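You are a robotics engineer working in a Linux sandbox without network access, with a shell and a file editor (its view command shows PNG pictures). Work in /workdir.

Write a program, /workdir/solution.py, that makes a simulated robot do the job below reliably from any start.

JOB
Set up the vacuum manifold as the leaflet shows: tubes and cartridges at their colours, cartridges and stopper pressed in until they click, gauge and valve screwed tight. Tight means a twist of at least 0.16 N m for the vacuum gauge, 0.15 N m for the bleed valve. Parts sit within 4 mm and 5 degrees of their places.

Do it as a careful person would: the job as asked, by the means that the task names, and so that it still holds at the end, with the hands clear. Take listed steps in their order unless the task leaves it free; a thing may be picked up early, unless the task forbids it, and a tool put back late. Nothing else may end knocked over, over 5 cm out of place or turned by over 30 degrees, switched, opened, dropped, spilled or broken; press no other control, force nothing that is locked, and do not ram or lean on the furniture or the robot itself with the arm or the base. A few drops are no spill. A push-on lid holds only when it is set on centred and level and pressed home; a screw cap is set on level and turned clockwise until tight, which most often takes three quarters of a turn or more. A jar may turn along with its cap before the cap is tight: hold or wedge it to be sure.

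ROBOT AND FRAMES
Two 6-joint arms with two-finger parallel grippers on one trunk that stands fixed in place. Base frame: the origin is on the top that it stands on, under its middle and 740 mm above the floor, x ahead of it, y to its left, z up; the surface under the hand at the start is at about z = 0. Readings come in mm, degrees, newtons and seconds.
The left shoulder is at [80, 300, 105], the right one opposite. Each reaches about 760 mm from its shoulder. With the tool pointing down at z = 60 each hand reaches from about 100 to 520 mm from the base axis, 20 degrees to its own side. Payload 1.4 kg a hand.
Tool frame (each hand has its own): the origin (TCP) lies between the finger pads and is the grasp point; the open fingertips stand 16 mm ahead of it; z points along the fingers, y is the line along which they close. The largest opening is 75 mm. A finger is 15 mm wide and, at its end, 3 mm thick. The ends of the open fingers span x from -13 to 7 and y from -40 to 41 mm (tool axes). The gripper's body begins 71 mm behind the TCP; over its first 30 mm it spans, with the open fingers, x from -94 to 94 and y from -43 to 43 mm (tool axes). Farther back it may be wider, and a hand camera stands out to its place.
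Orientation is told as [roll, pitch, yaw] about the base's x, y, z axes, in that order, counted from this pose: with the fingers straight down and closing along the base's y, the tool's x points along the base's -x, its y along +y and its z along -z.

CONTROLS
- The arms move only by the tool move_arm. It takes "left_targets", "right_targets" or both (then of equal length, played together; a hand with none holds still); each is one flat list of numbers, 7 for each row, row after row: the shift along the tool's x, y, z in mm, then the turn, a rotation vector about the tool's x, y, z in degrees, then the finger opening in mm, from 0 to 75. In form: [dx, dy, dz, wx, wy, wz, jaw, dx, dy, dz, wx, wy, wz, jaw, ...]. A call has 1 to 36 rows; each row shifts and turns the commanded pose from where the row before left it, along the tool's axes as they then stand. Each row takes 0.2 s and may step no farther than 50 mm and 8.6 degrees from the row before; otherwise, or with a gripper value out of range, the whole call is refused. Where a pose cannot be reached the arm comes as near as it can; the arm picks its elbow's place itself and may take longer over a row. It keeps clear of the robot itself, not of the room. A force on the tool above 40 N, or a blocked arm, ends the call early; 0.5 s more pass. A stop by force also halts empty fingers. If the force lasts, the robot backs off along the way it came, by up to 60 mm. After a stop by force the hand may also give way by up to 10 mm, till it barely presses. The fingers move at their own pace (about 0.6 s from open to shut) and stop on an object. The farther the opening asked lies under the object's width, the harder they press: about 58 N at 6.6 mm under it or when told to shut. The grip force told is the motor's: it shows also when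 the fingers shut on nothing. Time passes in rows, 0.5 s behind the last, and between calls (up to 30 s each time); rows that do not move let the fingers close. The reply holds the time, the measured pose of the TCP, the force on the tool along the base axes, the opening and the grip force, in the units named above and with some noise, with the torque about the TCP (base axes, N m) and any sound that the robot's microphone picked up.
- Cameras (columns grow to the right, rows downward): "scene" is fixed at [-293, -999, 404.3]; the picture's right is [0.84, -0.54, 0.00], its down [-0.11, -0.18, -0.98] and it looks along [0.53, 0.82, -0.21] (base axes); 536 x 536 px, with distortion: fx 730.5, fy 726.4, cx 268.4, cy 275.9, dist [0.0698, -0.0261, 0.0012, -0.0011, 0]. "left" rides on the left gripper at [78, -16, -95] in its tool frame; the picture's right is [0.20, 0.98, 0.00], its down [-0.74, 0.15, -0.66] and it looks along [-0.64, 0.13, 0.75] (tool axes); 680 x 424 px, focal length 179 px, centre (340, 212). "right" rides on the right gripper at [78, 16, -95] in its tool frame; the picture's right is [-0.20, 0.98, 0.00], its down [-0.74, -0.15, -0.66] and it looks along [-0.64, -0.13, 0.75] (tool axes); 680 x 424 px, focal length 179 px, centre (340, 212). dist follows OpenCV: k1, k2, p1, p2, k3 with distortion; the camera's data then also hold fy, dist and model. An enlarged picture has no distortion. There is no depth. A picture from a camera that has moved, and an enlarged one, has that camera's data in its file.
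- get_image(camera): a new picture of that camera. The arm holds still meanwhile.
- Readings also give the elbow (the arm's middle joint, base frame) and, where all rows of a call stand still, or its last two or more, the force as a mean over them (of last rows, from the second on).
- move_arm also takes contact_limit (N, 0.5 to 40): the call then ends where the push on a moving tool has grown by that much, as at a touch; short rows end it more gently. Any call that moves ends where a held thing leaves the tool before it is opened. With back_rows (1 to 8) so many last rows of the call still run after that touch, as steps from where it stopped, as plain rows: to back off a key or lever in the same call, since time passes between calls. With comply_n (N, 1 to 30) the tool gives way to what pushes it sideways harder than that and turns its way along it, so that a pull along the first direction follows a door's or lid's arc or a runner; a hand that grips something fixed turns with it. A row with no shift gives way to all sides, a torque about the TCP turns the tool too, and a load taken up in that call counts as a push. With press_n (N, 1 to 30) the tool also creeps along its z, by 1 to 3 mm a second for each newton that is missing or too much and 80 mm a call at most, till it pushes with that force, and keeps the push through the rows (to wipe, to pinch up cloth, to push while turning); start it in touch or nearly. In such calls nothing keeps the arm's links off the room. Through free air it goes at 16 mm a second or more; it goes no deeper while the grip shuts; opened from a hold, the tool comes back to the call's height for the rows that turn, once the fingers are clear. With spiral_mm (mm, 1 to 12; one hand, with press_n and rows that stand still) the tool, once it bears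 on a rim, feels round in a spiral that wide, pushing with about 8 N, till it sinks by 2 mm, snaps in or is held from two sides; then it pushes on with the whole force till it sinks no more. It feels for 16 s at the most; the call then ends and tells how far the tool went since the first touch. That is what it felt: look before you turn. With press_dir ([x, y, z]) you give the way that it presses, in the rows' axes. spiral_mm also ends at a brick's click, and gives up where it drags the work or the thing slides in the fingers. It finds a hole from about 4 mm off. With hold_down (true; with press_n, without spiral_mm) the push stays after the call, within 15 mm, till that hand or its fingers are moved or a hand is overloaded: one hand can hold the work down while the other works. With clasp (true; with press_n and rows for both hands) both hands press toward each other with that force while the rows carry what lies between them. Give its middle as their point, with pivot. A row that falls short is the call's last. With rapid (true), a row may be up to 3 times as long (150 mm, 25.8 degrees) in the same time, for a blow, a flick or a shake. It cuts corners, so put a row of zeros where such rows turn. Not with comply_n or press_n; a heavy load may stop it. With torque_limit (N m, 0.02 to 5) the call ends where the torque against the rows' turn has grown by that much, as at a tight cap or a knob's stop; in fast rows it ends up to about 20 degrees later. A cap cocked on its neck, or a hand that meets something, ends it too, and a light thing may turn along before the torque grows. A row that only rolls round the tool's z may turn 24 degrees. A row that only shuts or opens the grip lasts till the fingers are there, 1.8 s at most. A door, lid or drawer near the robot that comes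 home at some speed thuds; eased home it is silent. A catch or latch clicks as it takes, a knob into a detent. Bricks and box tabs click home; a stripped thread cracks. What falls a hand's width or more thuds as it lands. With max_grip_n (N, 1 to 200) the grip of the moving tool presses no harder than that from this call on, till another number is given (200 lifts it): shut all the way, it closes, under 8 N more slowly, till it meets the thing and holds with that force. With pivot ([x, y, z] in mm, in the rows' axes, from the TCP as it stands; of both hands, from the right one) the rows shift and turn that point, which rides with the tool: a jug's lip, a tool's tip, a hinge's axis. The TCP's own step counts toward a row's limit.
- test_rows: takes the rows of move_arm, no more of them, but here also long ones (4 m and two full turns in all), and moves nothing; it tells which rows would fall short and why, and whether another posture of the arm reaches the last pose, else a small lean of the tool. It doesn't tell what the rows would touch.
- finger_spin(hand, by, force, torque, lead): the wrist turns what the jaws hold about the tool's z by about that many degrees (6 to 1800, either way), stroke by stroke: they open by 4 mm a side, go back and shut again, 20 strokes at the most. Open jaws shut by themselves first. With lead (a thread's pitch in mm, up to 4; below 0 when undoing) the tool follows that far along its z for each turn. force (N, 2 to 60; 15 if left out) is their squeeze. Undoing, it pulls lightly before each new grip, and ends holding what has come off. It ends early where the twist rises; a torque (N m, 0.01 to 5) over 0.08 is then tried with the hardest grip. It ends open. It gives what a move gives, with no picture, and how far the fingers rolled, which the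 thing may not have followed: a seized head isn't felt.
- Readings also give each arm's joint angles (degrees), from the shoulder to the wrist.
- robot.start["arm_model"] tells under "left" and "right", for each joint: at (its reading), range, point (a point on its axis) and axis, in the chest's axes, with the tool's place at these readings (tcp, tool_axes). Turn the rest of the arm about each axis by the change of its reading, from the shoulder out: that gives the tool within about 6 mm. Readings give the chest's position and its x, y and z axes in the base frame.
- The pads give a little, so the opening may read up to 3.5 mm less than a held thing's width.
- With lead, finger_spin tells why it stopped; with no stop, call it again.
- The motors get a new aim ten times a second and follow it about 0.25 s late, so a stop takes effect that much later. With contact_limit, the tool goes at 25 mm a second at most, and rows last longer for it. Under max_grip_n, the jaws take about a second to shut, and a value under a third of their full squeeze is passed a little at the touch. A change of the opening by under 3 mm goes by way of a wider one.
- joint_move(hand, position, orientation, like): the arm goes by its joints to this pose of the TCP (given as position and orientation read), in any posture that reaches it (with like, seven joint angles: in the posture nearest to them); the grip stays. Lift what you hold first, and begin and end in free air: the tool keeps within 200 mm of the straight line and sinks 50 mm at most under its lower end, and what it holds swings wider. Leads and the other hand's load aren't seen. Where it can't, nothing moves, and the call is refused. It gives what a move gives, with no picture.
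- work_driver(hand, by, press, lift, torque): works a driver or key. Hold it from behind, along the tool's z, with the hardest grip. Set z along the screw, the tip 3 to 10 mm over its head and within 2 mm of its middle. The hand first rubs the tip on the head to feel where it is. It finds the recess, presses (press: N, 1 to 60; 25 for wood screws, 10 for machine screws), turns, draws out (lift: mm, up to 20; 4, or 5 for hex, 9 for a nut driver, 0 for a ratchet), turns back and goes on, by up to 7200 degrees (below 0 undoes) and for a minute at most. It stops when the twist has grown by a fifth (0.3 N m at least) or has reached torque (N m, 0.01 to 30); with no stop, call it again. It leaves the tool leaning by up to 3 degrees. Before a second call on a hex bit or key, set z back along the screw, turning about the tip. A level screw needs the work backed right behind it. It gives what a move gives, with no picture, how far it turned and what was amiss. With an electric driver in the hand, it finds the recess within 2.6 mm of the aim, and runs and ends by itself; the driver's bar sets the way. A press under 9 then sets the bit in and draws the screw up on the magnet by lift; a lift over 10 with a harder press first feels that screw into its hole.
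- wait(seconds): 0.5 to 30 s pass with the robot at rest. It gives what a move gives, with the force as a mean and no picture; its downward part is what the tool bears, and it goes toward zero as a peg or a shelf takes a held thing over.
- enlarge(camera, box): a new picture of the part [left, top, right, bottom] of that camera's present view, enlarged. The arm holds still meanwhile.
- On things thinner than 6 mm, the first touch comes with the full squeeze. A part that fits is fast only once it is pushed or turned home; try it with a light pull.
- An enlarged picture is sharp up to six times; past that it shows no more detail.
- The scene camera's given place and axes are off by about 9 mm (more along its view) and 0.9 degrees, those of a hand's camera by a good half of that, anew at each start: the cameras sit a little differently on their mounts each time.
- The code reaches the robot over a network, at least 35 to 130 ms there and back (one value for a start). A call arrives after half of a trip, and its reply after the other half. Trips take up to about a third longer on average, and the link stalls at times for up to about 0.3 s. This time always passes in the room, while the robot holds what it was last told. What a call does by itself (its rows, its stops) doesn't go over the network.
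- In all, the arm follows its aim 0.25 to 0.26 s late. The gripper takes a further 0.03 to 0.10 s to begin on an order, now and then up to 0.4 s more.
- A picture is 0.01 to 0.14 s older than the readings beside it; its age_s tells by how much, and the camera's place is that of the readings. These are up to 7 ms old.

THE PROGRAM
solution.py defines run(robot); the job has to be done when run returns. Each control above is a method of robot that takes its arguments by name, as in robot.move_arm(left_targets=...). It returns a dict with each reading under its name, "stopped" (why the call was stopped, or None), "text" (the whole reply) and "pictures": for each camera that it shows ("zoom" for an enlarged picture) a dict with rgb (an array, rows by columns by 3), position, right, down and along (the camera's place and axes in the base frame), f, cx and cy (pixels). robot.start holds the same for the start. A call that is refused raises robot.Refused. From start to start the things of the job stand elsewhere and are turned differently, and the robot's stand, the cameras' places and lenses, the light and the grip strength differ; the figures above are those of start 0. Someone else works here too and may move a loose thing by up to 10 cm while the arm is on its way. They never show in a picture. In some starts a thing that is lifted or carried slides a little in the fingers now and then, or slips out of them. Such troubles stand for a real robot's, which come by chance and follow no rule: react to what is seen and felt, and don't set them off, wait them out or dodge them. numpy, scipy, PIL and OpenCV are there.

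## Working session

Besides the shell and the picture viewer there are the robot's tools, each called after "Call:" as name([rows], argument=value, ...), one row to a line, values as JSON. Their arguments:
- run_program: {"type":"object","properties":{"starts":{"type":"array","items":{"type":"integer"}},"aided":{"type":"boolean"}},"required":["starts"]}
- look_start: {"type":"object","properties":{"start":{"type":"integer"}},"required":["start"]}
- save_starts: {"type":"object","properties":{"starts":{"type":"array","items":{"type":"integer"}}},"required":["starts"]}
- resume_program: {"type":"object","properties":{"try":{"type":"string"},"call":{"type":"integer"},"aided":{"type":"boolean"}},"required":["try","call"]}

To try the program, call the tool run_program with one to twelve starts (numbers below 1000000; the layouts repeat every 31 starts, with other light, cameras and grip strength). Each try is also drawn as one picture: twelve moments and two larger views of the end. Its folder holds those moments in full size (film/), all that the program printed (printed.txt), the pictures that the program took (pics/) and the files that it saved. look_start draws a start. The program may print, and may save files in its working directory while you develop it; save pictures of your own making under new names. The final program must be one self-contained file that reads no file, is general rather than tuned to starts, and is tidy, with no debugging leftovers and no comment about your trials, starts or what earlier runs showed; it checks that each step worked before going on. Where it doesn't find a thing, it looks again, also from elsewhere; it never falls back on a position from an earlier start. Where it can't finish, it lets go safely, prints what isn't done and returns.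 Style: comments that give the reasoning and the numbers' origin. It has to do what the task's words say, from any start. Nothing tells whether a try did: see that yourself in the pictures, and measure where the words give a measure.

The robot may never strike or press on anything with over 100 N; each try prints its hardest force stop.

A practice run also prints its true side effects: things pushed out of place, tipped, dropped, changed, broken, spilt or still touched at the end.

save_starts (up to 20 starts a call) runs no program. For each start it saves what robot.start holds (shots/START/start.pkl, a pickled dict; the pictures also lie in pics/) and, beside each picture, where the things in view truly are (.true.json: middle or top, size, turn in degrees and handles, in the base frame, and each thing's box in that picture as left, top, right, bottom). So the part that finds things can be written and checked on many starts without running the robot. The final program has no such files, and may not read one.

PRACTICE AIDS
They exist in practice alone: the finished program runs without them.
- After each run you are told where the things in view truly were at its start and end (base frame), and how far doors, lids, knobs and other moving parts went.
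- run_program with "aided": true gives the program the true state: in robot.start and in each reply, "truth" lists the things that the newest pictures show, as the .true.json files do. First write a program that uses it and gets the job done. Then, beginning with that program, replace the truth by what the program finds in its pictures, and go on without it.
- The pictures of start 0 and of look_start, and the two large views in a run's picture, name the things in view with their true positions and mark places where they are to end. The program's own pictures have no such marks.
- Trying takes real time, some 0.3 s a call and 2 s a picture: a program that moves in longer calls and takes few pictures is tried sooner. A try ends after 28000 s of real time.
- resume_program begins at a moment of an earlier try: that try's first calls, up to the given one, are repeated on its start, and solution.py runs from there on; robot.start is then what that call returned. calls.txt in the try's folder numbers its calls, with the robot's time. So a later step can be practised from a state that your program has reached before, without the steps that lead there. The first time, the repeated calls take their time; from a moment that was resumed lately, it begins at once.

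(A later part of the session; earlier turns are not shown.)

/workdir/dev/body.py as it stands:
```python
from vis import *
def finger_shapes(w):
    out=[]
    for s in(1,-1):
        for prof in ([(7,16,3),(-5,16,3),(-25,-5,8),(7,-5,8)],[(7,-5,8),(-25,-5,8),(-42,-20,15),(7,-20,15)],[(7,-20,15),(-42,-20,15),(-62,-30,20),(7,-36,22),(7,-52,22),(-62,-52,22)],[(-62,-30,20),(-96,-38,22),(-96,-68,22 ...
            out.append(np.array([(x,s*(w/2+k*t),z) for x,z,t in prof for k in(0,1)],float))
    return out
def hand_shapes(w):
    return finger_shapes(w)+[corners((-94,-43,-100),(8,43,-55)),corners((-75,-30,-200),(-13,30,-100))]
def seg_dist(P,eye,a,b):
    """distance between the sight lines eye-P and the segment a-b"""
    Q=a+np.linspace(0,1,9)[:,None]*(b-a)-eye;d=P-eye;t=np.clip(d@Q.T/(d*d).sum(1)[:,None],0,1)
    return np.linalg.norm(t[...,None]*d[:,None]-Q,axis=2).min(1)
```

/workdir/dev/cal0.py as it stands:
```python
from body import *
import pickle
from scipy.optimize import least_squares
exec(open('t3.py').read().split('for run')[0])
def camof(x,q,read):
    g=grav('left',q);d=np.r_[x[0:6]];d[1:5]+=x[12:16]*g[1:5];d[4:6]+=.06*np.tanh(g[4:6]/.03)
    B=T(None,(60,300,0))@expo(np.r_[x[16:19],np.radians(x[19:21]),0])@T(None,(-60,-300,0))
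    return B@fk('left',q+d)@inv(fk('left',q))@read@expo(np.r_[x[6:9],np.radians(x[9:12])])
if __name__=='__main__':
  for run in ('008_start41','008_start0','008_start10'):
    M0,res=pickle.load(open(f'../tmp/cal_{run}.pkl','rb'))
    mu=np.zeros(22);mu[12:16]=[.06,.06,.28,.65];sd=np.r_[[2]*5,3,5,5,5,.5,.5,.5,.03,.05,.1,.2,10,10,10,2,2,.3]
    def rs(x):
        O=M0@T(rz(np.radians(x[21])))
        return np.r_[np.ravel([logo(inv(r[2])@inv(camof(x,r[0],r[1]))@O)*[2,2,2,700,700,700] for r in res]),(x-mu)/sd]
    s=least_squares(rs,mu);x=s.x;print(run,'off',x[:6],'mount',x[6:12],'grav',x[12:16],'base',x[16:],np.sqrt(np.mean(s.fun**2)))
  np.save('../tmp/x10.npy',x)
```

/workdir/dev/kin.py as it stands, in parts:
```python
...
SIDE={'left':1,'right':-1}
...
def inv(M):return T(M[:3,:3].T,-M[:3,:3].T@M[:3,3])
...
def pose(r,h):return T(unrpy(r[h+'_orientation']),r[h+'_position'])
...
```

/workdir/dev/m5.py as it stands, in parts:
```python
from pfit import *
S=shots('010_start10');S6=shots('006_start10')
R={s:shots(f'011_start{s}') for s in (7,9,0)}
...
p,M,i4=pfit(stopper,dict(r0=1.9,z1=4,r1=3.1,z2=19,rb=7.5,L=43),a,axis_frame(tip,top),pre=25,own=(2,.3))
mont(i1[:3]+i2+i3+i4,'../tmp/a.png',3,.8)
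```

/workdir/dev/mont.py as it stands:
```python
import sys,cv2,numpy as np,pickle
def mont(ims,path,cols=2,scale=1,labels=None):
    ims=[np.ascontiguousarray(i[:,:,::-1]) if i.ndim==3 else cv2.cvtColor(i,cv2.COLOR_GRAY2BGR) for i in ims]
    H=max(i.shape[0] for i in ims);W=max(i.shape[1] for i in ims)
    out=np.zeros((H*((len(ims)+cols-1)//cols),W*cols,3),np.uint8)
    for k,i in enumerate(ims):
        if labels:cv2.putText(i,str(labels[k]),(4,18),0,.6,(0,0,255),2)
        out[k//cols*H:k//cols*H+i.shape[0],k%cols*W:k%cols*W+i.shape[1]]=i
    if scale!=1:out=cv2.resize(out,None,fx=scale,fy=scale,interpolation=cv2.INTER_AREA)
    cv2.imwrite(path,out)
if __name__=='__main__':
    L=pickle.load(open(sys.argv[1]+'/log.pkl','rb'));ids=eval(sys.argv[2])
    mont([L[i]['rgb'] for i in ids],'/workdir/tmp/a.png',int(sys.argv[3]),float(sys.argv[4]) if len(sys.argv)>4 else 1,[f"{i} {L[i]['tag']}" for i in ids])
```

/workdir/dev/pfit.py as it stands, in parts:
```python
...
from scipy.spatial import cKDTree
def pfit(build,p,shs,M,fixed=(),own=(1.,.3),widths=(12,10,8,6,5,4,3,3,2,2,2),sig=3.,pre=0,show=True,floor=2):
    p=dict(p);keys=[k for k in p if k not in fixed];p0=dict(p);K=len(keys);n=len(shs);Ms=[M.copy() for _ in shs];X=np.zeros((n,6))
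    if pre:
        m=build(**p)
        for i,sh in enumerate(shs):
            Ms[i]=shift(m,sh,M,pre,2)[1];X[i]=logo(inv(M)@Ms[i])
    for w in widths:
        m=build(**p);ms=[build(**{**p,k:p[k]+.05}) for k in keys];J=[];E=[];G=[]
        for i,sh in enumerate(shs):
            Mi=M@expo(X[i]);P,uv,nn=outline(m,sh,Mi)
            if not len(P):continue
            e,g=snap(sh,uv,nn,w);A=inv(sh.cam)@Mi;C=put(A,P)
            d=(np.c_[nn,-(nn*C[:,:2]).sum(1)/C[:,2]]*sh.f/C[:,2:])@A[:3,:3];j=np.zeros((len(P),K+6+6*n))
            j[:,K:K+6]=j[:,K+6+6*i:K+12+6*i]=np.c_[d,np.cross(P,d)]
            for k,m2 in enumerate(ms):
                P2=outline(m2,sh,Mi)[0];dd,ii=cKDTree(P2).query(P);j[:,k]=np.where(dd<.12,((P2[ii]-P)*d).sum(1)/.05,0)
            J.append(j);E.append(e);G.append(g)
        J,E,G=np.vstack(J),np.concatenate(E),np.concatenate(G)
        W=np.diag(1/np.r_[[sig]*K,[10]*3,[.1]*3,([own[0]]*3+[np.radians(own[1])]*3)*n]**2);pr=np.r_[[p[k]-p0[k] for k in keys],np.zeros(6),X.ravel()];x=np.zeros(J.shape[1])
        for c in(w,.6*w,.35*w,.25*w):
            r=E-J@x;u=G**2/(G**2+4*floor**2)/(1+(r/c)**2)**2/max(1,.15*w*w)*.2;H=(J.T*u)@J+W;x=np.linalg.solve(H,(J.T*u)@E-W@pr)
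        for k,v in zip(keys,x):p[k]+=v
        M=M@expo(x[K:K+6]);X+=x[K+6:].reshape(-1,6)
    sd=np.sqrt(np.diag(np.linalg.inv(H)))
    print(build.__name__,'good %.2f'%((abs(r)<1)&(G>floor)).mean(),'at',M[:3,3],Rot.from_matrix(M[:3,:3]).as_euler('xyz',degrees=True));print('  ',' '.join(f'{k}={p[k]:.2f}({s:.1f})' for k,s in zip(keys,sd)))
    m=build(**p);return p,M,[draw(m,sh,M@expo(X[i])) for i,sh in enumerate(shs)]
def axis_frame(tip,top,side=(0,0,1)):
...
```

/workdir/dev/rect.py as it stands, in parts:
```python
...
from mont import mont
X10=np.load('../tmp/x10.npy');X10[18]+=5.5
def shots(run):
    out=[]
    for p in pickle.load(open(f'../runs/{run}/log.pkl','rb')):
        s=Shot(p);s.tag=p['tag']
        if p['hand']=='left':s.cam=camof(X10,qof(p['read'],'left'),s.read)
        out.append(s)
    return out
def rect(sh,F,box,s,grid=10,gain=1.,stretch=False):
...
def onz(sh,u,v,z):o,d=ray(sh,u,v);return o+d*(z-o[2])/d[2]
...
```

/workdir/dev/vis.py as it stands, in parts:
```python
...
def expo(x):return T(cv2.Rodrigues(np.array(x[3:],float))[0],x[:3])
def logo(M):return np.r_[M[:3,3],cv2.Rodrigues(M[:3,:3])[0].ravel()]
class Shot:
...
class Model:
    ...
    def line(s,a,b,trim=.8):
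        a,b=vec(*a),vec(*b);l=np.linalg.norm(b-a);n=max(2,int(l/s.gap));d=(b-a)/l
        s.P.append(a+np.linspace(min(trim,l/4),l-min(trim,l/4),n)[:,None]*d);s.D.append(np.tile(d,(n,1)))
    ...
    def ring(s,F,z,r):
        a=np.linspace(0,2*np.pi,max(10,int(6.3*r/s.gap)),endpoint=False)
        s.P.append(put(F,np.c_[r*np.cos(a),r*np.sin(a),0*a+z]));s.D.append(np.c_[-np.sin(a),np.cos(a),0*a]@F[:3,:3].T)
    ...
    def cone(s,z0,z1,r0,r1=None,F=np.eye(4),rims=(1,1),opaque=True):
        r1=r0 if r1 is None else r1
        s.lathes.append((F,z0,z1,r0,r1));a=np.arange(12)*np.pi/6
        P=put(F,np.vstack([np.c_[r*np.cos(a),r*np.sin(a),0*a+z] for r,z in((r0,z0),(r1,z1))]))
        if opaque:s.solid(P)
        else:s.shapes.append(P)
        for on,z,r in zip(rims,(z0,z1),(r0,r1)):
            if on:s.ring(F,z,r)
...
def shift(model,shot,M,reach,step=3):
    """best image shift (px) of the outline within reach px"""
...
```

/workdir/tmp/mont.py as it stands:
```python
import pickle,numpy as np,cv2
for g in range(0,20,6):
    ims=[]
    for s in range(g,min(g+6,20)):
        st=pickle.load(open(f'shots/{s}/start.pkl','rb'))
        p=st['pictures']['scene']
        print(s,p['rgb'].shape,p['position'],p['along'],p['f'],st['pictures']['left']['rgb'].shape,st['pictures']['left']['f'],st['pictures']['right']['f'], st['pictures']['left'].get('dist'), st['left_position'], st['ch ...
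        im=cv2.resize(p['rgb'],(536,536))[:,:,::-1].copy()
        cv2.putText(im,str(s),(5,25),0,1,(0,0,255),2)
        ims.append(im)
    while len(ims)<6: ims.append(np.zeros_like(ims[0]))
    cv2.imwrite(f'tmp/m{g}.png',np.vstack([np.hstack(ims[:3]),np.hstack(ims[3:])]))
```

View /workdir/tmp/a.png

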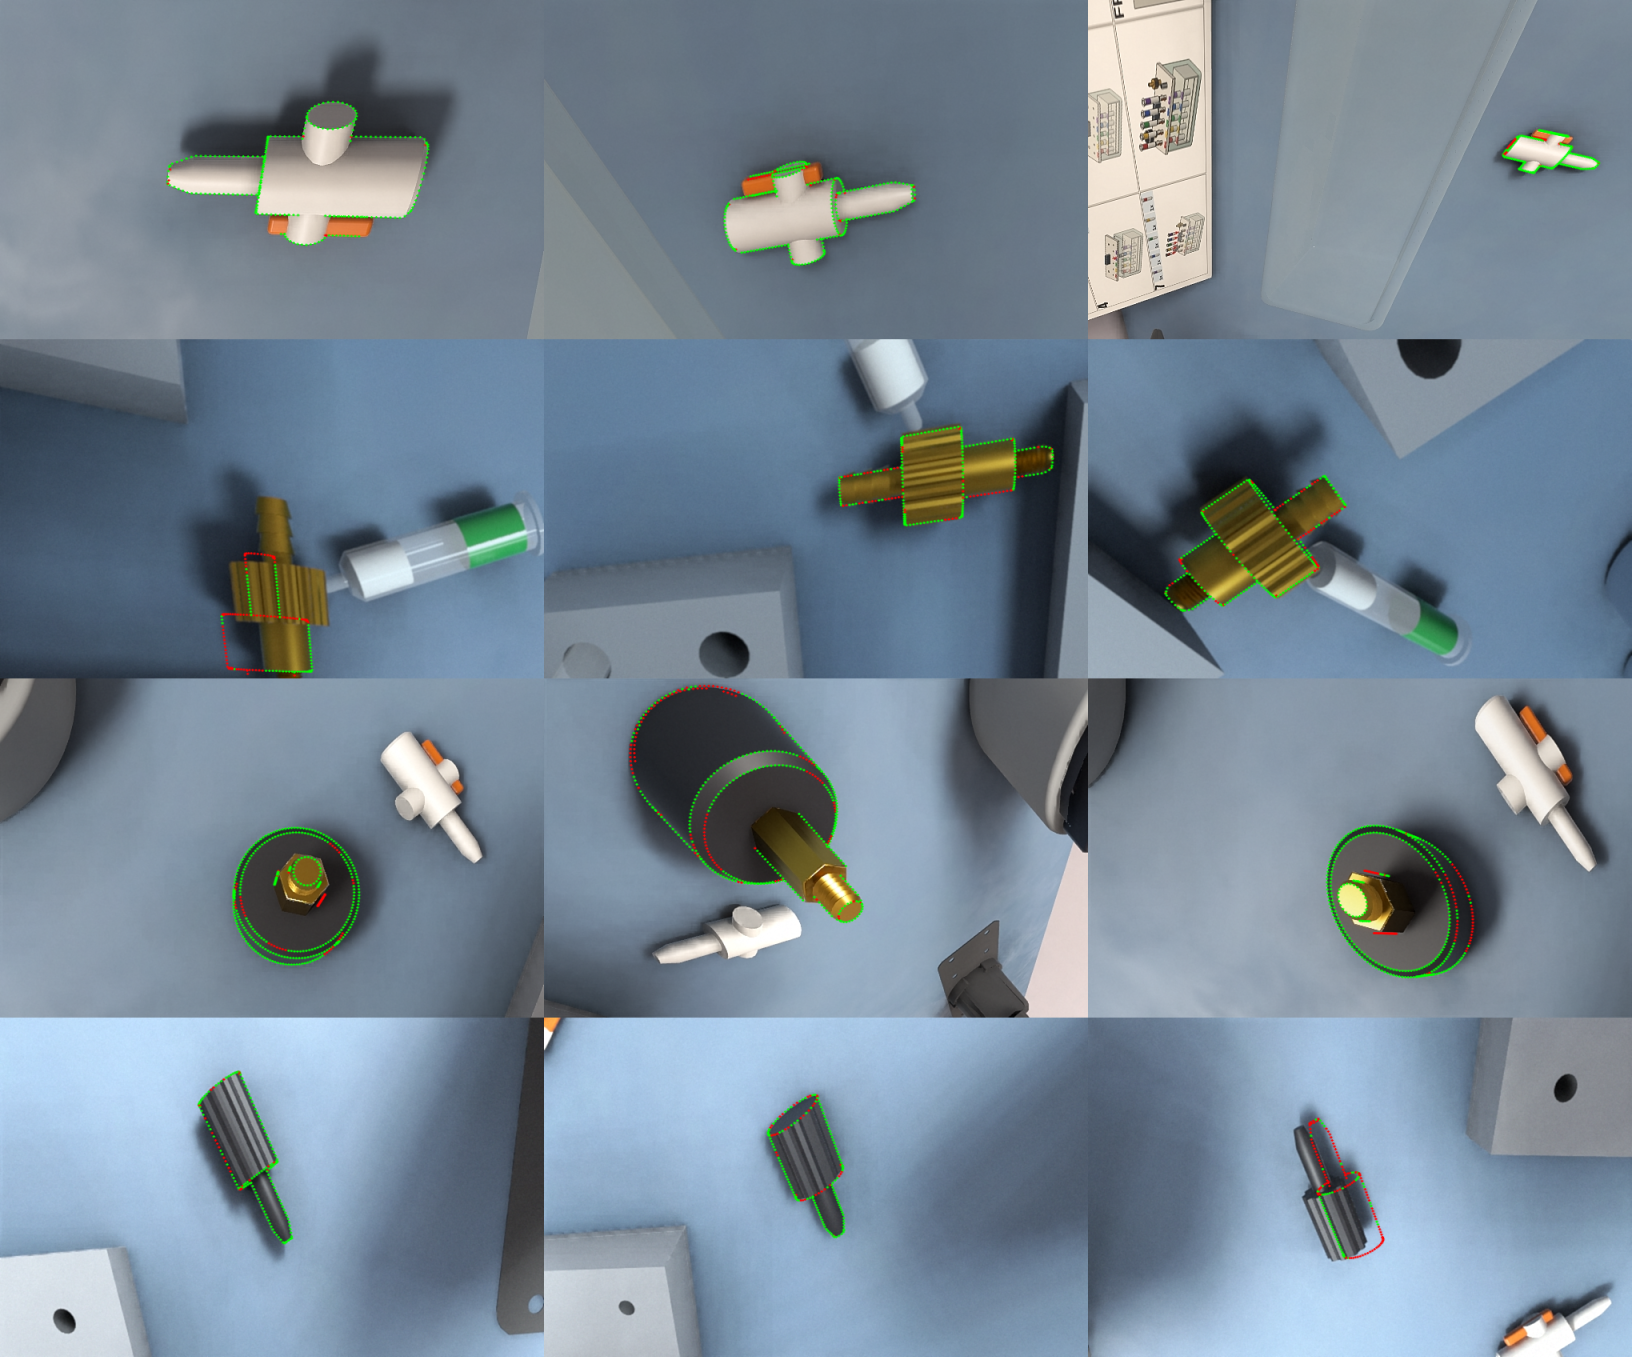

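```bash
cd /workdir/dev; cat > m6.py <<'E'
from pfit import *
S=shots('010_start10');S6=shots('006_start10')
def block(a,b,H,hy,hr,x0):
    m=Model(2.5);m.box((-a,-b,0),(a,b,H));m.gap=1.2
    for k in range(6):m.ring(T(None,(x0+40*k,hy,0)),H,hr)
    return m
p,M,i1=pfit(block,dict(a=118,b=48,H=22,hy=-26,hr=3.4,x0=-100),[S[9],S[10],S[12],S[15],S[16],S[18]],T(rz(np.radians(-91.7)),(268.5,-177,1)),pre=12,own=(2,.3))
print(put(inv(M),[[295.58,-132.88,67.6],[293.13,-222.83,74.2]]))
def stand(a,b,H,hy,hr,ty,tr,z0,z1):
    m=Model(2.5);m.box((-a,-b,0),(a,b,H));m.gap=1.5
    for k in range(5):
        if k%2==0:m.ring(T(None,(-88+44*k,hy,0)),H,hr)
        m.cone(z0,z1,tr,F=T(None,(-88+44*k,ty,0)),opaque=False)
    return m
print([onz(S[9],*p,37) for p in ((142,154),(60,200))],onz(S[11],16,80,37),onz(S[11],470,337,37),onz(S[19],452,188,37),onz(S[17],232,309,37))
p,M,i2=pfit(stand,dict(a=110,b=46,H=36,hy=-24,hr=8.4,ty=24,tr=8.1,z0=78,z1=98),[S[9],S[10],S[11],S[12],S[19]],T(rz(np.radians(-86.4)),(432,-168.5,1)),pre=12,own=(2,.3))
mont(i1[:3]+i2[:1]+i2[2:4],'../tmp/a.png',3,.8)
E
python3 m6.py
cat > m7.py <<'E'
from rect import *
# finger outline in the tool frame, seen by the calibrated left camera of start 10
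L=pickle.load(open('../runs/008_start10/log.pkl','rb'))
print([(i,p['tag'],p['hand'],round(p['f']),round(p['read']['left_width'])) for i,p in enumerate(L)])
E
python3 m7.py
```

```text
block good 0.92 at [ 269.93 -177.      1.01] [ -0.13   0.11 -91.65]
   a=117.96(0.3) b=48.02(0.2) H=25.44(0.8) hy=-27.99(0.2) hr=3.50(0.1) x0=-100.02(0.3)
[[-44.97  24.22  66.56]
 [ 45.    24.34  73.33]]
[array([ 392.91, -278.89,   37.  ]), array([ 470.8 , -278.14,   37.  ])] [379.93 -61.7   37.  ] [ 396.06 -279.85   37.  ] [470.03 -57.05  37.  ] [324.24 -59.83  37.  ]
stand good 0.86 at [ 431.23 -168.65    1.98] [ -0.04   0.11 -86.45]
   a=108.02(0.1) b=44.04(0.1) H=36.11(0.7) hy=-23.94(0.2) hr=8.30(0.2) ty=24.00(0.3) tr=8.00(0.0) z0=78.17(0.7) z1=98.12(0.7)
[(0, 'grip', 'scene', 1480, 75), (1, 'grip', 'scene', 1482, 75), (2, 'grip', 'scene', 1482, 75), (3, 'grip', 'scene', 1480, 20), (4, 'grip', 'scene', 1482, 20), (5, 'cal', 'left', 431, 75), (6, 'cal', 'left', 431, 75), (7, 'cal', 'left', 431, 75), (8, 'cal', 'left', 431, 75), (9, 'cal', 'left', 431, 75), (10, 'cal', 'left', 431, 75), (11, 'cal', 'left', 431, 75), (12, 'cal', 'left', 431, 75), (13, 'cal', 'left', 431, 75), (14, 'cal', 'left', 431, 75), (15, 'cal', 'left', 431, 75), (16, 'cal', 'left', 431, 75), (17, 'cal', 'left', 431, 75), (18, 'cal', 'left', 431, 75), (19, 'cal', 'left', 431, 75), (20, 'cal', 'left', 431, 75), (21, 'cal', 'left', 431, 75), (22, 'cal', 'left', 431, 75), (23, 'cal', 'left', 431, 75), (24, 'cal', 'left', 431, 75), (25, 'cal', 'left', 431, 75), (26, 'cal', 'left', 431, 75), (27, 'cal', 'left', 431, 75), (28, 'cal', 'left', 431, 75), (29, 'cal', 'left', 431, 75), (30, 'cal', 'left', 431, 75), (31, 'cal', 'left', 431, 75), (32, 'cal', 'left', 431, 75), (33, 'cal', 'left', 431, 75), (34, 'cal', 'left', 431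, 75), (35, 'cal', 'left', 431, 75), (36, 'cal', 'left', 431, 75), (37, 'cal', 'left', 431, 75), (38, 'cal', 'left', 431, 75), (39, 'cal', 'left', 431, 75), (40, 'cal', 'left', 431, 75)]
```

View /workdir/tmp/a.png

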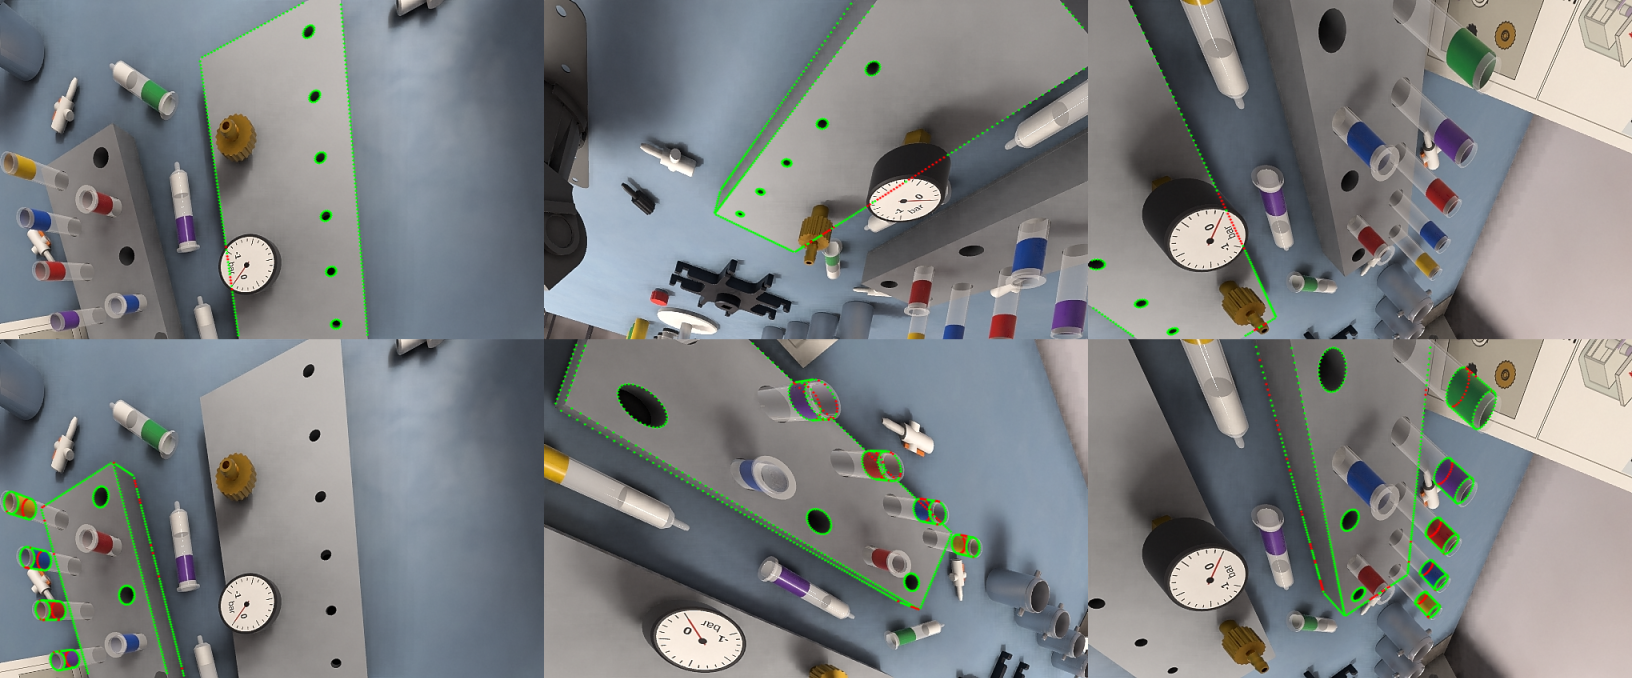

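```bash
cd /workdir/dev; sed -i "s|X10\[18\]+=5.5|X10[18]+=3.8|" rect.py; python3 cal0.py | grep -v '^ \|^none\|^off\|^+' ; cat > m7.py <<'E'
from rect import *
L=pickle.load(open('../runs/011_start0/log.pkl','rb'))
M0,res=pickle.load(open('../tmp/cal_008_start0.pkl','rb'))
mu=np.zeros(22);mu[12:16]=[.06,.06,.28,.65];sd=np.r_[[2]*5,3,5,5,5,.5,.5,.5,.03,.05,.1,.2,10,10,10,2,2,.3]
def rs(x):
    O=M0@T(rz(np.radians(x[21])))
    return np.r_[np.ravel([logo(inv(r[2])@inv(camof(x,r[0],r[1]))@O)*[2,2,2,700,700,700] for r in res]),(x-mu)/sd]
s=least_squares(rs,mu);x=s.x;print('sd',np.sqrt(np.diag(np.linalg.inv(s.jac.T@s.jac)))[:12])
ims=[]
p=L[3];sh=Shot(p);w=p['read']['left_width'];print(w,[q['read']['left_width'] for q in L[3:6]])
sh.cam=inv(pose(p['read'],'left'))@sh.read@expo(np.r_[x[6:9],np.radians(x[9:12])]);print(sh.cam)
sh.rgb=(255*(sh.rgb/255.)**.6).astype('u1')
for s in(1,-1):
    ims.append(rect(sh,T(np.array([[0,0,1],[1,0,0],[0,1,0]]).T*1.,(0,s*w/2,0)),(-40,25,-45,15),9,5))
for s in(1,-1):
    ims.append(rect(sh,T(np.array([[0,0,1],[0,s,0],[-s,0,0]]).T*1.,(7,s*w/2,0)),(-40,25,-10,30),9,5))
mont(ims,'../tmp/a.png',2)
E
python3 m7.py | grep -v '^none\|^off\|^+\|^    \|^008'
```

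```text
008_start41 off [-0.12  0.01  0.35 -1.09 -1.38  0.25] mount [ 5.63 -1.01 -3.    0.42  0.24 -0.04] grav [0.05 0.08 0.25 0.51] base [-1.93  5.21 -2.78  0.08 -0.91  0.04] 1.2417258850946193
008_start0 off [ 0.33 -0.08  0.02 -0.46 -0.02  2.21] mount [ 1.84 -2.2  -3.19  0.33  0.   -0.1 ] grav [0.05 0.05 0.28 0.53] base [-1.8   6.51 -6.1   0.04 -0.94  0.06] 1.152371235991862
008_start10 off [-0.1  -0.05  0.73 -1.13 -1.38 -0.46] mount [-2.72 -0.08 -8.66 -0.26 -0.52 -0.32] grav [0.06 0.03 0.26 0.53] base [-2.5   4.64 -3.05  0.1  -0.92  0.03] 0.9552167503918745
sd [0.29 0.09 0.3  0.18 0.02 0.48 1.07 0.3  0.31 0.02 0.31 0.36]
75.0 [75.0, 45.0, 20.0]
[[  0.2   -0.74  -0.64  81.88]
 [  0.98   0.16   0.13 -16.95]
 [  0.    -0.65   0.76 -95.43]
 [  0.     0.     0.     1.  ]]
```

View /workdir/tmp/a.png

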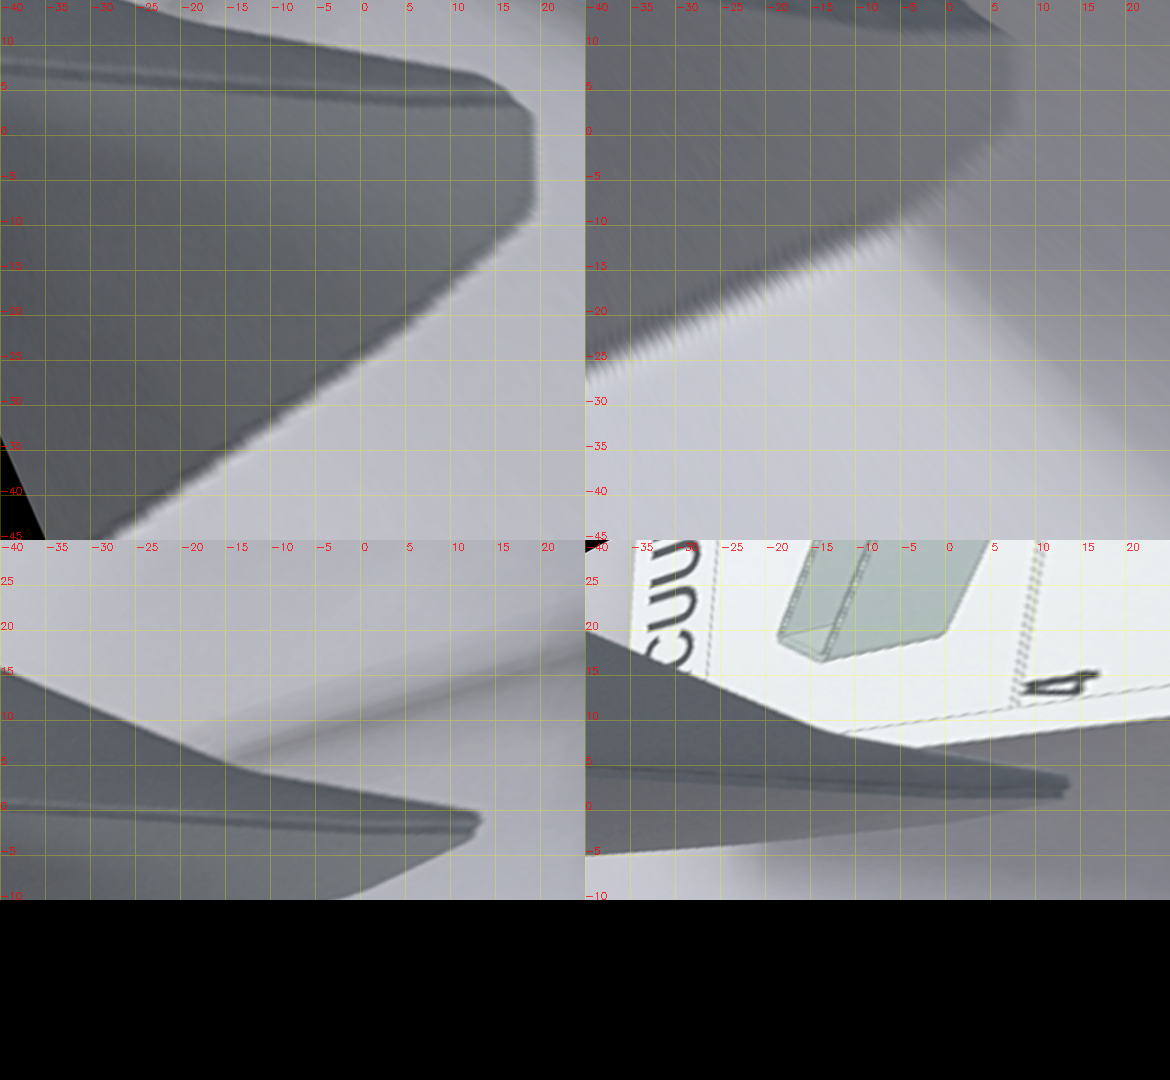

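```bash
cd /workdir/dev; cat > m8.py <<'E'
from pfit import *
import pfit as PF
def mk(w):
    def fingers(xa,xb,xf,t0,t1,t2,x2,x3,g):
        m=Model(1.2)
        for s in(1,-1):
            y=s*(w/2+g)
            m.line((xa,y,16),(xb,y,16));m.line((xa-2,y,14),(x2,y,0));m.line((x2,y,0),(x3,y,-22))
            m.line((xf,y+s*t0,12),(xf,y+s*t1,-11));m.line((xf,y+s*(t1+2),-16),(xf,y+s*t2,-40))
        return m
    return fingers
class Multi:
    def __init__(s,ms):s.ms=ms
old=PF.outline
PF.outline=lambda m,sh,M:old(m.ms[sh.w],sh,M)
import vis;vis.outline=PF.outline
def build(**p):return Multi({w:mk(w)(**p) for w in(75,45,20)})
ims=[];p=dict(xa=-7,xb=3,xf=6,t0=2,t1=6,t2=17,x2=-22,x3=-41,g=0)
for st in(0,7,9):
    L=pickle.load(open(f'../runs/011_start{st}/log.pkl','rb'))
    for h in SIDE:
        shs=[]
        for q in L:
            if q['tag'].startswith('fing') and q['hand']==h:
                sh=Shot(q);sh.cam=inv(pose(q['read'],h))@sh.read;sh.w=int(q['tag'][7:]);shs.append(sh)
        M=shift(build(**p),shs[0],np.eye(4),40,2)[1]
        p2,M,im=pfit(build,p,shs,M,own=(.02,.02),fixed=('xf','g'),sig=2,widths=(10,8,6,5,4,3,3,2,2,2,2))
        ims+=im[::2]
mont(ims,'../tmp/a.png',4,.62)
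E
python3 m8.py | grep -v '^none\|^off\|^+\|^    \|^008'
```

```text
build good 0.77 at [-4.89 -2.76 -0.95] [-0.44 -1.84 -0.07]
   xa=-6.80(1.1) xb=3.00(2.0) t0=3.52(0.3) t1=7.35(0.3) t2=18.91(0.5) x2=-20.51(1.1) x3=-38.99(1.5)
build good 0.78 at [-10.04  -5.66  -1.19] [ 0.48 -3.64 -1.  ]
   xa=-7.42(1.2) xb=3.00(2.0) t0=3.85(0.3) t1=7.35(0.3) t2=18.55(0.6) x2=-21.16(1.1) x3=-38.95(1.3)
build good 0.72 at [-2.65  0.38  3.66] [-0.08 -1.59 -0.44]
   xa=-7.43(1.1) xb=3.00(2.0) t0=3.38(0.3) t1=6.96(0.3) t2=18.33(0.6) x2=-21.62(1.0) x3=-39.00(1.2)
build good 0.53 at [12.25  0.16 -9.62] [-5.58  1.95 -2.72]
   xa=-7.39(1.0) xb=3.00(2.0) t0=0.87(0.3) t1=3.71(0.3) t2=14.81(0.7) x2=-22.62(0.8) x3=-40.02(1.1)
build good 0.75 at [-5.1   4.11  1.12] [-0.63 -1.78 -0.38]
   xa=-6.26(1.1) xb=3.00(2.0) t0=3.57(0.3) t1=7.32(0.3) t2=18.89(0.6) x2=-20.34(1.0) x3=-38.74(1.4)
build good 0.68 at [ 0.8   4.1  -2.71] [ 0.74 -3.34  0.57]
   xa=-7.85(1.3) xb=3.00(2.0) t0=3.59(0.5) t1=6.56(0.4) t2=17.28(0.7) x2=-21.96(1.1) x3=-39.12(1.3)
```

View /workdir/tmp/a.png

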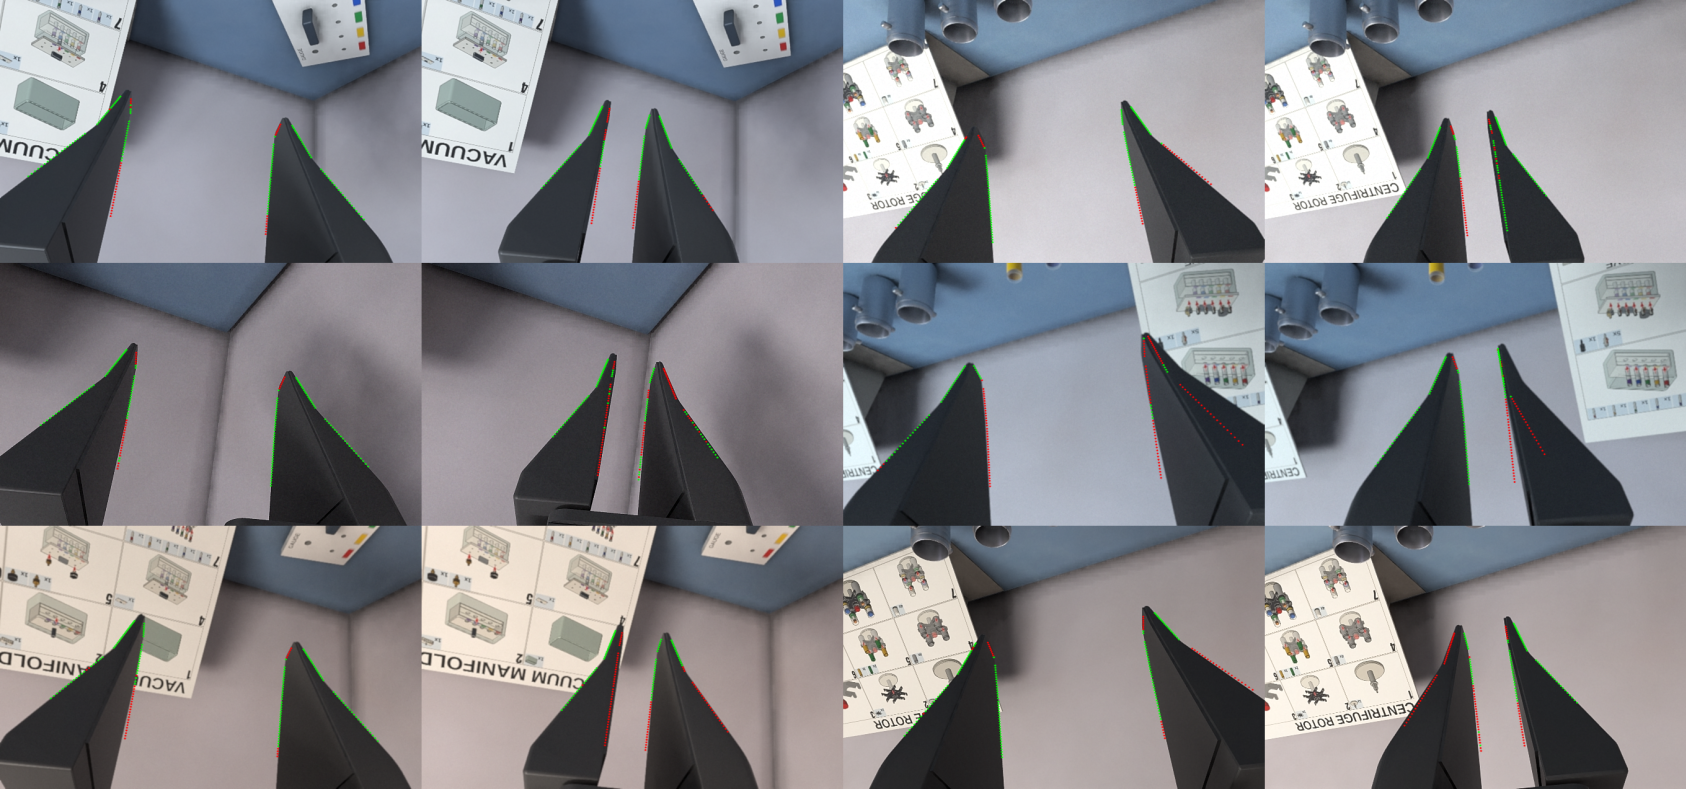

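```bash
cd /workdir/dev; cat > m8.py <<'E'
from pfit import *
import json
shs=[];hs=[]
for st in(0,7,9):
    for q in pickle.load(open(f'../runs/011_start{st}/log.pkl','rb')):
        if q['tag']=='fingers75':
            h=q['hand'];sh=Shot(q);sh.cam=inv(pose(q['read'],h))@sh.read
            if h=='right':
                F=np.diag([1.,-1,1,1]);sh.rgb=sh.rgb[:,::-1].copy();sh.c[0]=679-sh.c[0];sh.cam=F@sh.cam@np.diag([-1.,1,1,1])
            shs.append(sh)
C=CAM('left')
for sh in shs:sh.cam=inv(C)@sh.cam
def fingers(t0,t1,t2,t3,x1,x2,x3,zt):
    m=Model(.8)
    def L(a,b):m.line(put(inv(C),vec(*a)),put(inv(C),vec(*b)),.3)
    for s in(1,-1):
        y=s*37.5
        m.gap=.25;L((6.3,y+s*.2,15.5),(6.3,y+s*2.2,15.5));m.gap=.8
        L((5,y,zt),(-4,y,zt));L((x1,y,13),(x2,y,0));L((x2,y,0),(x3,y,-22))
        L((7,y+s*t0,12),(7,y+s*t1,-10));L((7,y+s*t2,-17),(7,y+s*t3,-40))
    return m
p,M,ims=pfit(fingers,dict(t0=2.7,t1=6.3,t2=8.3,t3=17.5,x1=-7.5,x2=-19,x3=-38,zt=15.5),shs,np.eye(4),own=(5,.5),pre=45,sig=2,widths=(10,8,6,5,4,3,3,2,2,2,2))
mont([i[100:330,80:620] for i in ims],'../tmp/a.png',2,1.5)
E
python3 m8.py | grep -v '^none\|^off\|^+\|^    \|^008'
```

```text
fingers good 0.88 at [ 0.68 -4.73  3.64] [-2.7  -0.2   0.09]
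   t0=2.78(0.2) t1=5.95(0.4) t2=7.67(0.6) t3=16.27(1.0) x1=-7.96(0.8) x2=-19.44(0.8) x3=-35.85(1.0) zt=15.91(0.6)
```

View /workdir/tmp/a.png

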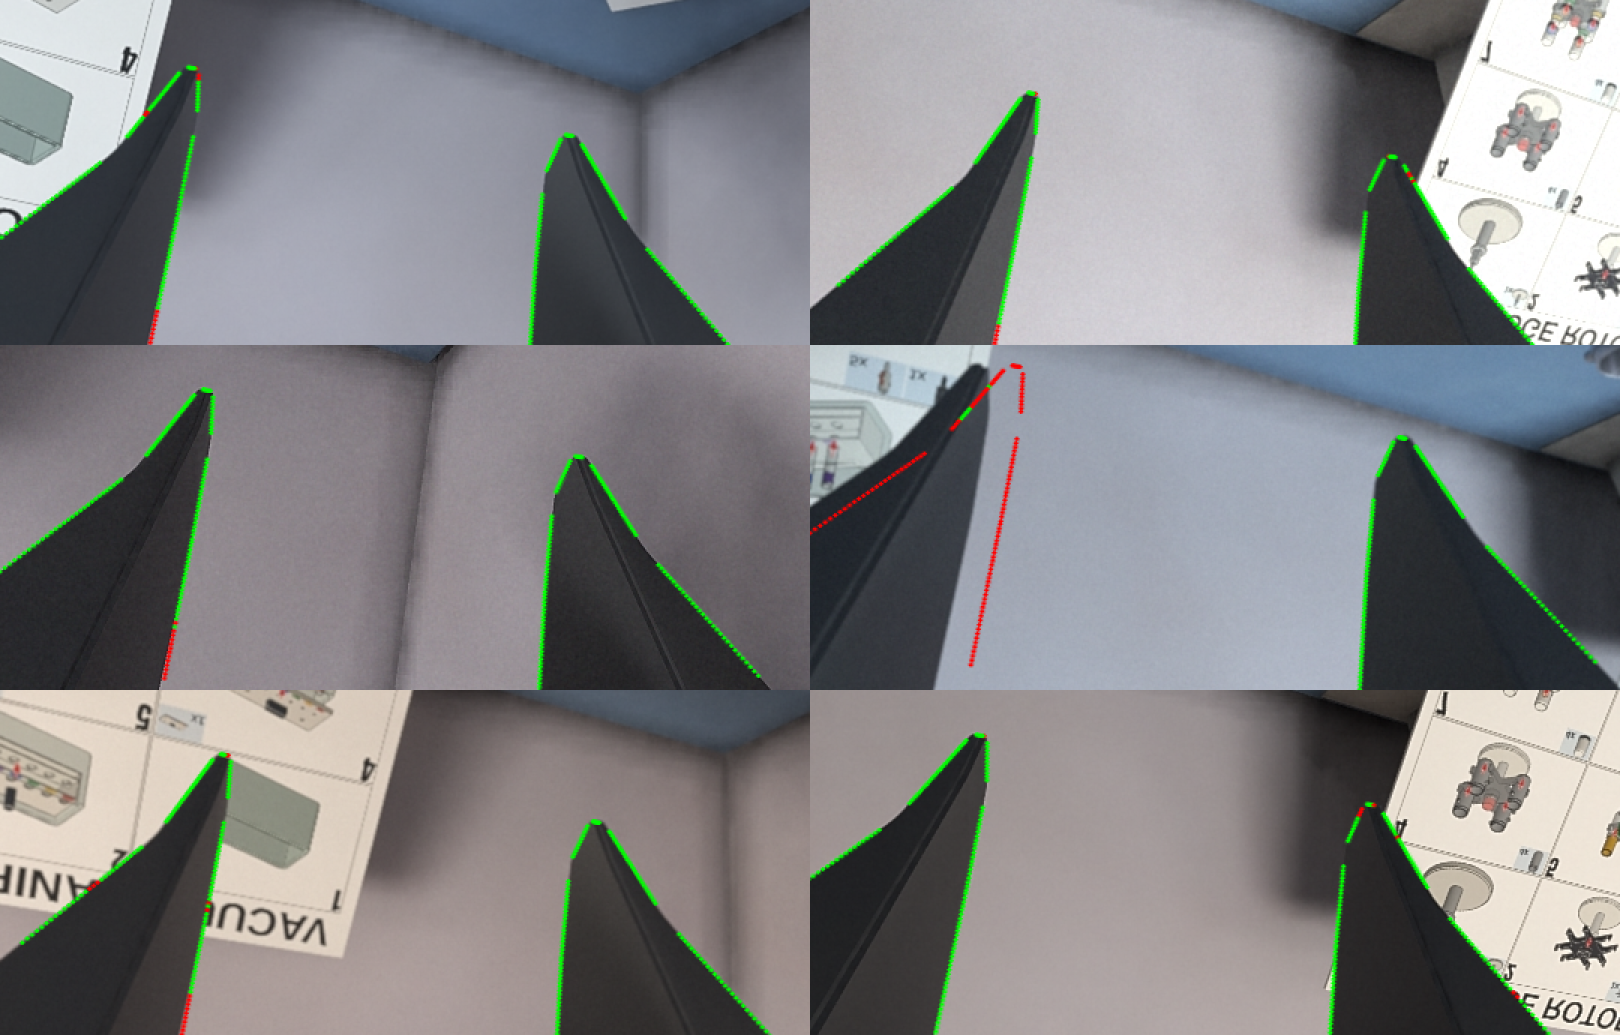

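```bash
cd /workdir/dev; sed -i 's/show=True,floor=2)/show=True,floor=2,com=(10,.1))/; s/\[10\]\*3,\[.1\]\*3/[com[0]]*3,[com[1]]*3/' pfit.py
python3 - <<'E'
import re
s=open('pfit.py').read()
s=s.replace("Ms[i]=shift(m,sh,M,pre,2)[1];","Ms[i]=max((shift(m,sh,T(None,(0,0,z))@M,pre,2) for z in (range(-14,15,2) if com[1]<.01 else [0])),key=lambda a:a[0])[1];")
s=s.replace("m=build(**p);return p,M","print(X[:,:3].round(1).tolist(),np.degrees(X[:,3:]).round(1).tolist()) if com[1]<.01 else 0;m=build(**p);return p,M")
open('pfit.py','w').write(s)
s=open('m8.py').read()
s=s.replace("def fingers(t0,t1,t2,t3,x1,x2,x3,zt)","def fingers(t0,t1,t2,t3,x1,x2,x3,x4,zt,f1,f2,f3)").replace("L((x2,y,0),(x3,y,-22))","L((x2,y,0),(x3,y,-11));L((x3,y,-11),(x4,y,-22))")
s=s.replace("L((7,y+s*t0,12),(7,y+s*t1,-10));L((7,y+s*t2,-17),(7,y+s*t3,-40))","L((7,y+s*t0,12),(f1,y+s*t1,-10));L((f2,y+s*t2,-17),(f3,y+s*t3,-40))")
s=s.replace("x3=-38,zt=15.5)","x3=-29,x4=-38,zt=15.9,f1=7.5,f2=8,f3=9)").replace("own=(5,.5)","own=(5,.5),com=(.01,1e-5)")
open('m8.py','w').write(s)
E
python3 m8.py | grep -v '^none\|^off\|^+\|^    \|^008'
python3 - <<'E'
import pickle,numpy as np,cv2
from mont import mont
ims=[]
for s in (0,2,5,7,8,9,15,16):
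    L=pickle.load(open(f'../runs/009_start{s}/log.pkl','rb'))
    W=[p for p in L if p['tag']=='wide']
    for h in('left','right'):
        v=np.concatenate([np.log(p['rgb'][:150:3,::3].reshape(-1,3)+4.) for p in W if p['hand']==h])
        a=v[:,2]-v[:,0];b=v[:,1]-(v[:,0]+v[:,2])/2;l=v.mean(1)
        t=a>np.percentile(a,50)-.05
        w=l>np.percentile(l,97)
        f=np.concatenate([np.log(p['rgb'][330:420:2,320:380:2].reshape(-1,3)+4.) for p in W if p['hand']==h])
        print(s,h,'table a %.2f (%.2f..%.2f) b %.3f l %.0f'%(np.median(a[t]),*np.percentile(a[t],[5,95]),np.median(b[t]),np.exp(np.median(l[t]))),'white a %.2f b %.3f l %.0f'%(np.median(a[w]),np.median(b[w]),np.exp(np.median(l[w]))),'hand a %.2f b %.3f l %.0f'%(np.median(f[:,2]-f[:,0]),np.median(f[:,1]-(f[:,0]+f[:,2])/2),np.exp(np.median(f))))
    ims+=[W[i]['rgb'] for i in(0,3,6)]
mont(ims[:12]+ims[15:18]+ims[21:],'../tmp/b.png',3,.8)
E
```

```text
fingers good 0.94 at [-0.  0.  0.] [-0.  0.  0.]
   t0=2.52(0.2) t1=6.56(0.4) t2=8.30(0.5) t3=17.43(0.7) x1=-8.51(0.8) x2=-19.39(0.7) x3=-26.73(0.7) x4=-34.79(0.8) zt=16.60(0.5) f1=6.83(0.6) f2=7.58(0.5) f3=8.10(0.7)
[[-3.9, 2.5, 2.6], [2.6, 6.7, 7.7], [0.4, -0.3, 5.7], [0.3, -1.8, -11.3], [2.5, 2.5, 4.6], [-3.7, 0.2, -1.6]] [[-0.4, 0.1, 0.4], [-0.6, 0.2, 0.4], [0.2, -0.2, 0.2], [0.3, -0.1, -0.3], [-0.4, 0.2, 0.5], [0.1, 0.0, 0.2]]
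0 left table a 0.08 (0.04..0.42) b -0.026 l 178 white a 0.04 b 0.006 l 245 hand a 0.11 b -0.012 l 64
0 right table a 0.23 (0.00..0.37) b 0.004 l 181 white a nan b nan l nan hand a 0.03 b -0.005 l 52
2 left table a -0.09 (-0.12..0.22) b -0.020 l 169 white a -0.11 b 0.013 l 226 hand a -0.11 b -0.007 l 53
2 right table a 0.18 (-0.07..0.25) b 0.011 l 156 white a -0.02 b 0.006 l 257 hand a -0.10 b -0.005 l 48
5 left table a -0.03 (-0.06..0.28) b -0.016 l 162 white a -0.08 b 0.017 l 218 hand a -0.04 b 0.000 l 55
5 right table a 0.17 (-0.10..0.25) b 0.008 l 129 white a -0.11 b 0.016 l 233 hand a -0.11 b 0.001 l 39
7 left table a -0.01 (-0.03..0.31) b -0.039 l 190 white a -0.04 b -0.002 l 241 hand a 0.00 b -0.028 l 66
7 right table a 0.39 (0.14..0.46) b 0.015 l 143 white a 0.04 b 0.019 l 255 hand a 0.13 b 0.001 l 46
8 left table a -0.08 (-0.09..0.24) b -0.006 l 147 white a -0.09 b 0.025 l 192 hand a -0.08 b 0.012 l 53
8 right table a 0.20 (-0.04..0.30) b 0.014 l 167 white a 0.00 b 0.000 l 259 hand a -0.03 b 0.000 l 49
9 left table a -0.10 (-0.14..0.22) b -0.029 l 146 white a -0.14 b 0.005 l 209 hand a -0.11 b -0.015 l 51
9 right table a 0.19 (-0.07..0.28) b 0.001 l 147 white a -0.05 b 0.018 l 255 hand a -0.07 b -0.014 l 43
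15 left table a 0.06 (0.02..0.40) b -0.036 l 160 white a 0.00 b -0.009 l 232 hand a 0.06 b -0.031 l 50
15 right table a 0.08 (0.00..0.39) b -0.034 l 166 white a 0.00 b 0.000 l 259 hand a 0.05 b -0.046 l 53
16 left table a -0.14 (-0.18..0.17) b -0.023 l 147 white a -0.16 b 0.003 l 221 hand a -0.17 b -0.020 l 53
16 right table a -0.10 (-0.18..0.16) b -0.016 l 150 white a -0.14 b 0.004 l 235 hand a -0.20 b -0.026 l 46
numpy/_core/fromnumeric.py:3860: RuntimeWarning: Mean of empty slice.
  return _methods._mean(a, axis=axis, dtype=dtype,
numpy/_core/_methods.py:144: RuntimeWarning: invalid value encountered in scalar divide
  ret = ret.dtype.type(ret / rcount)
```

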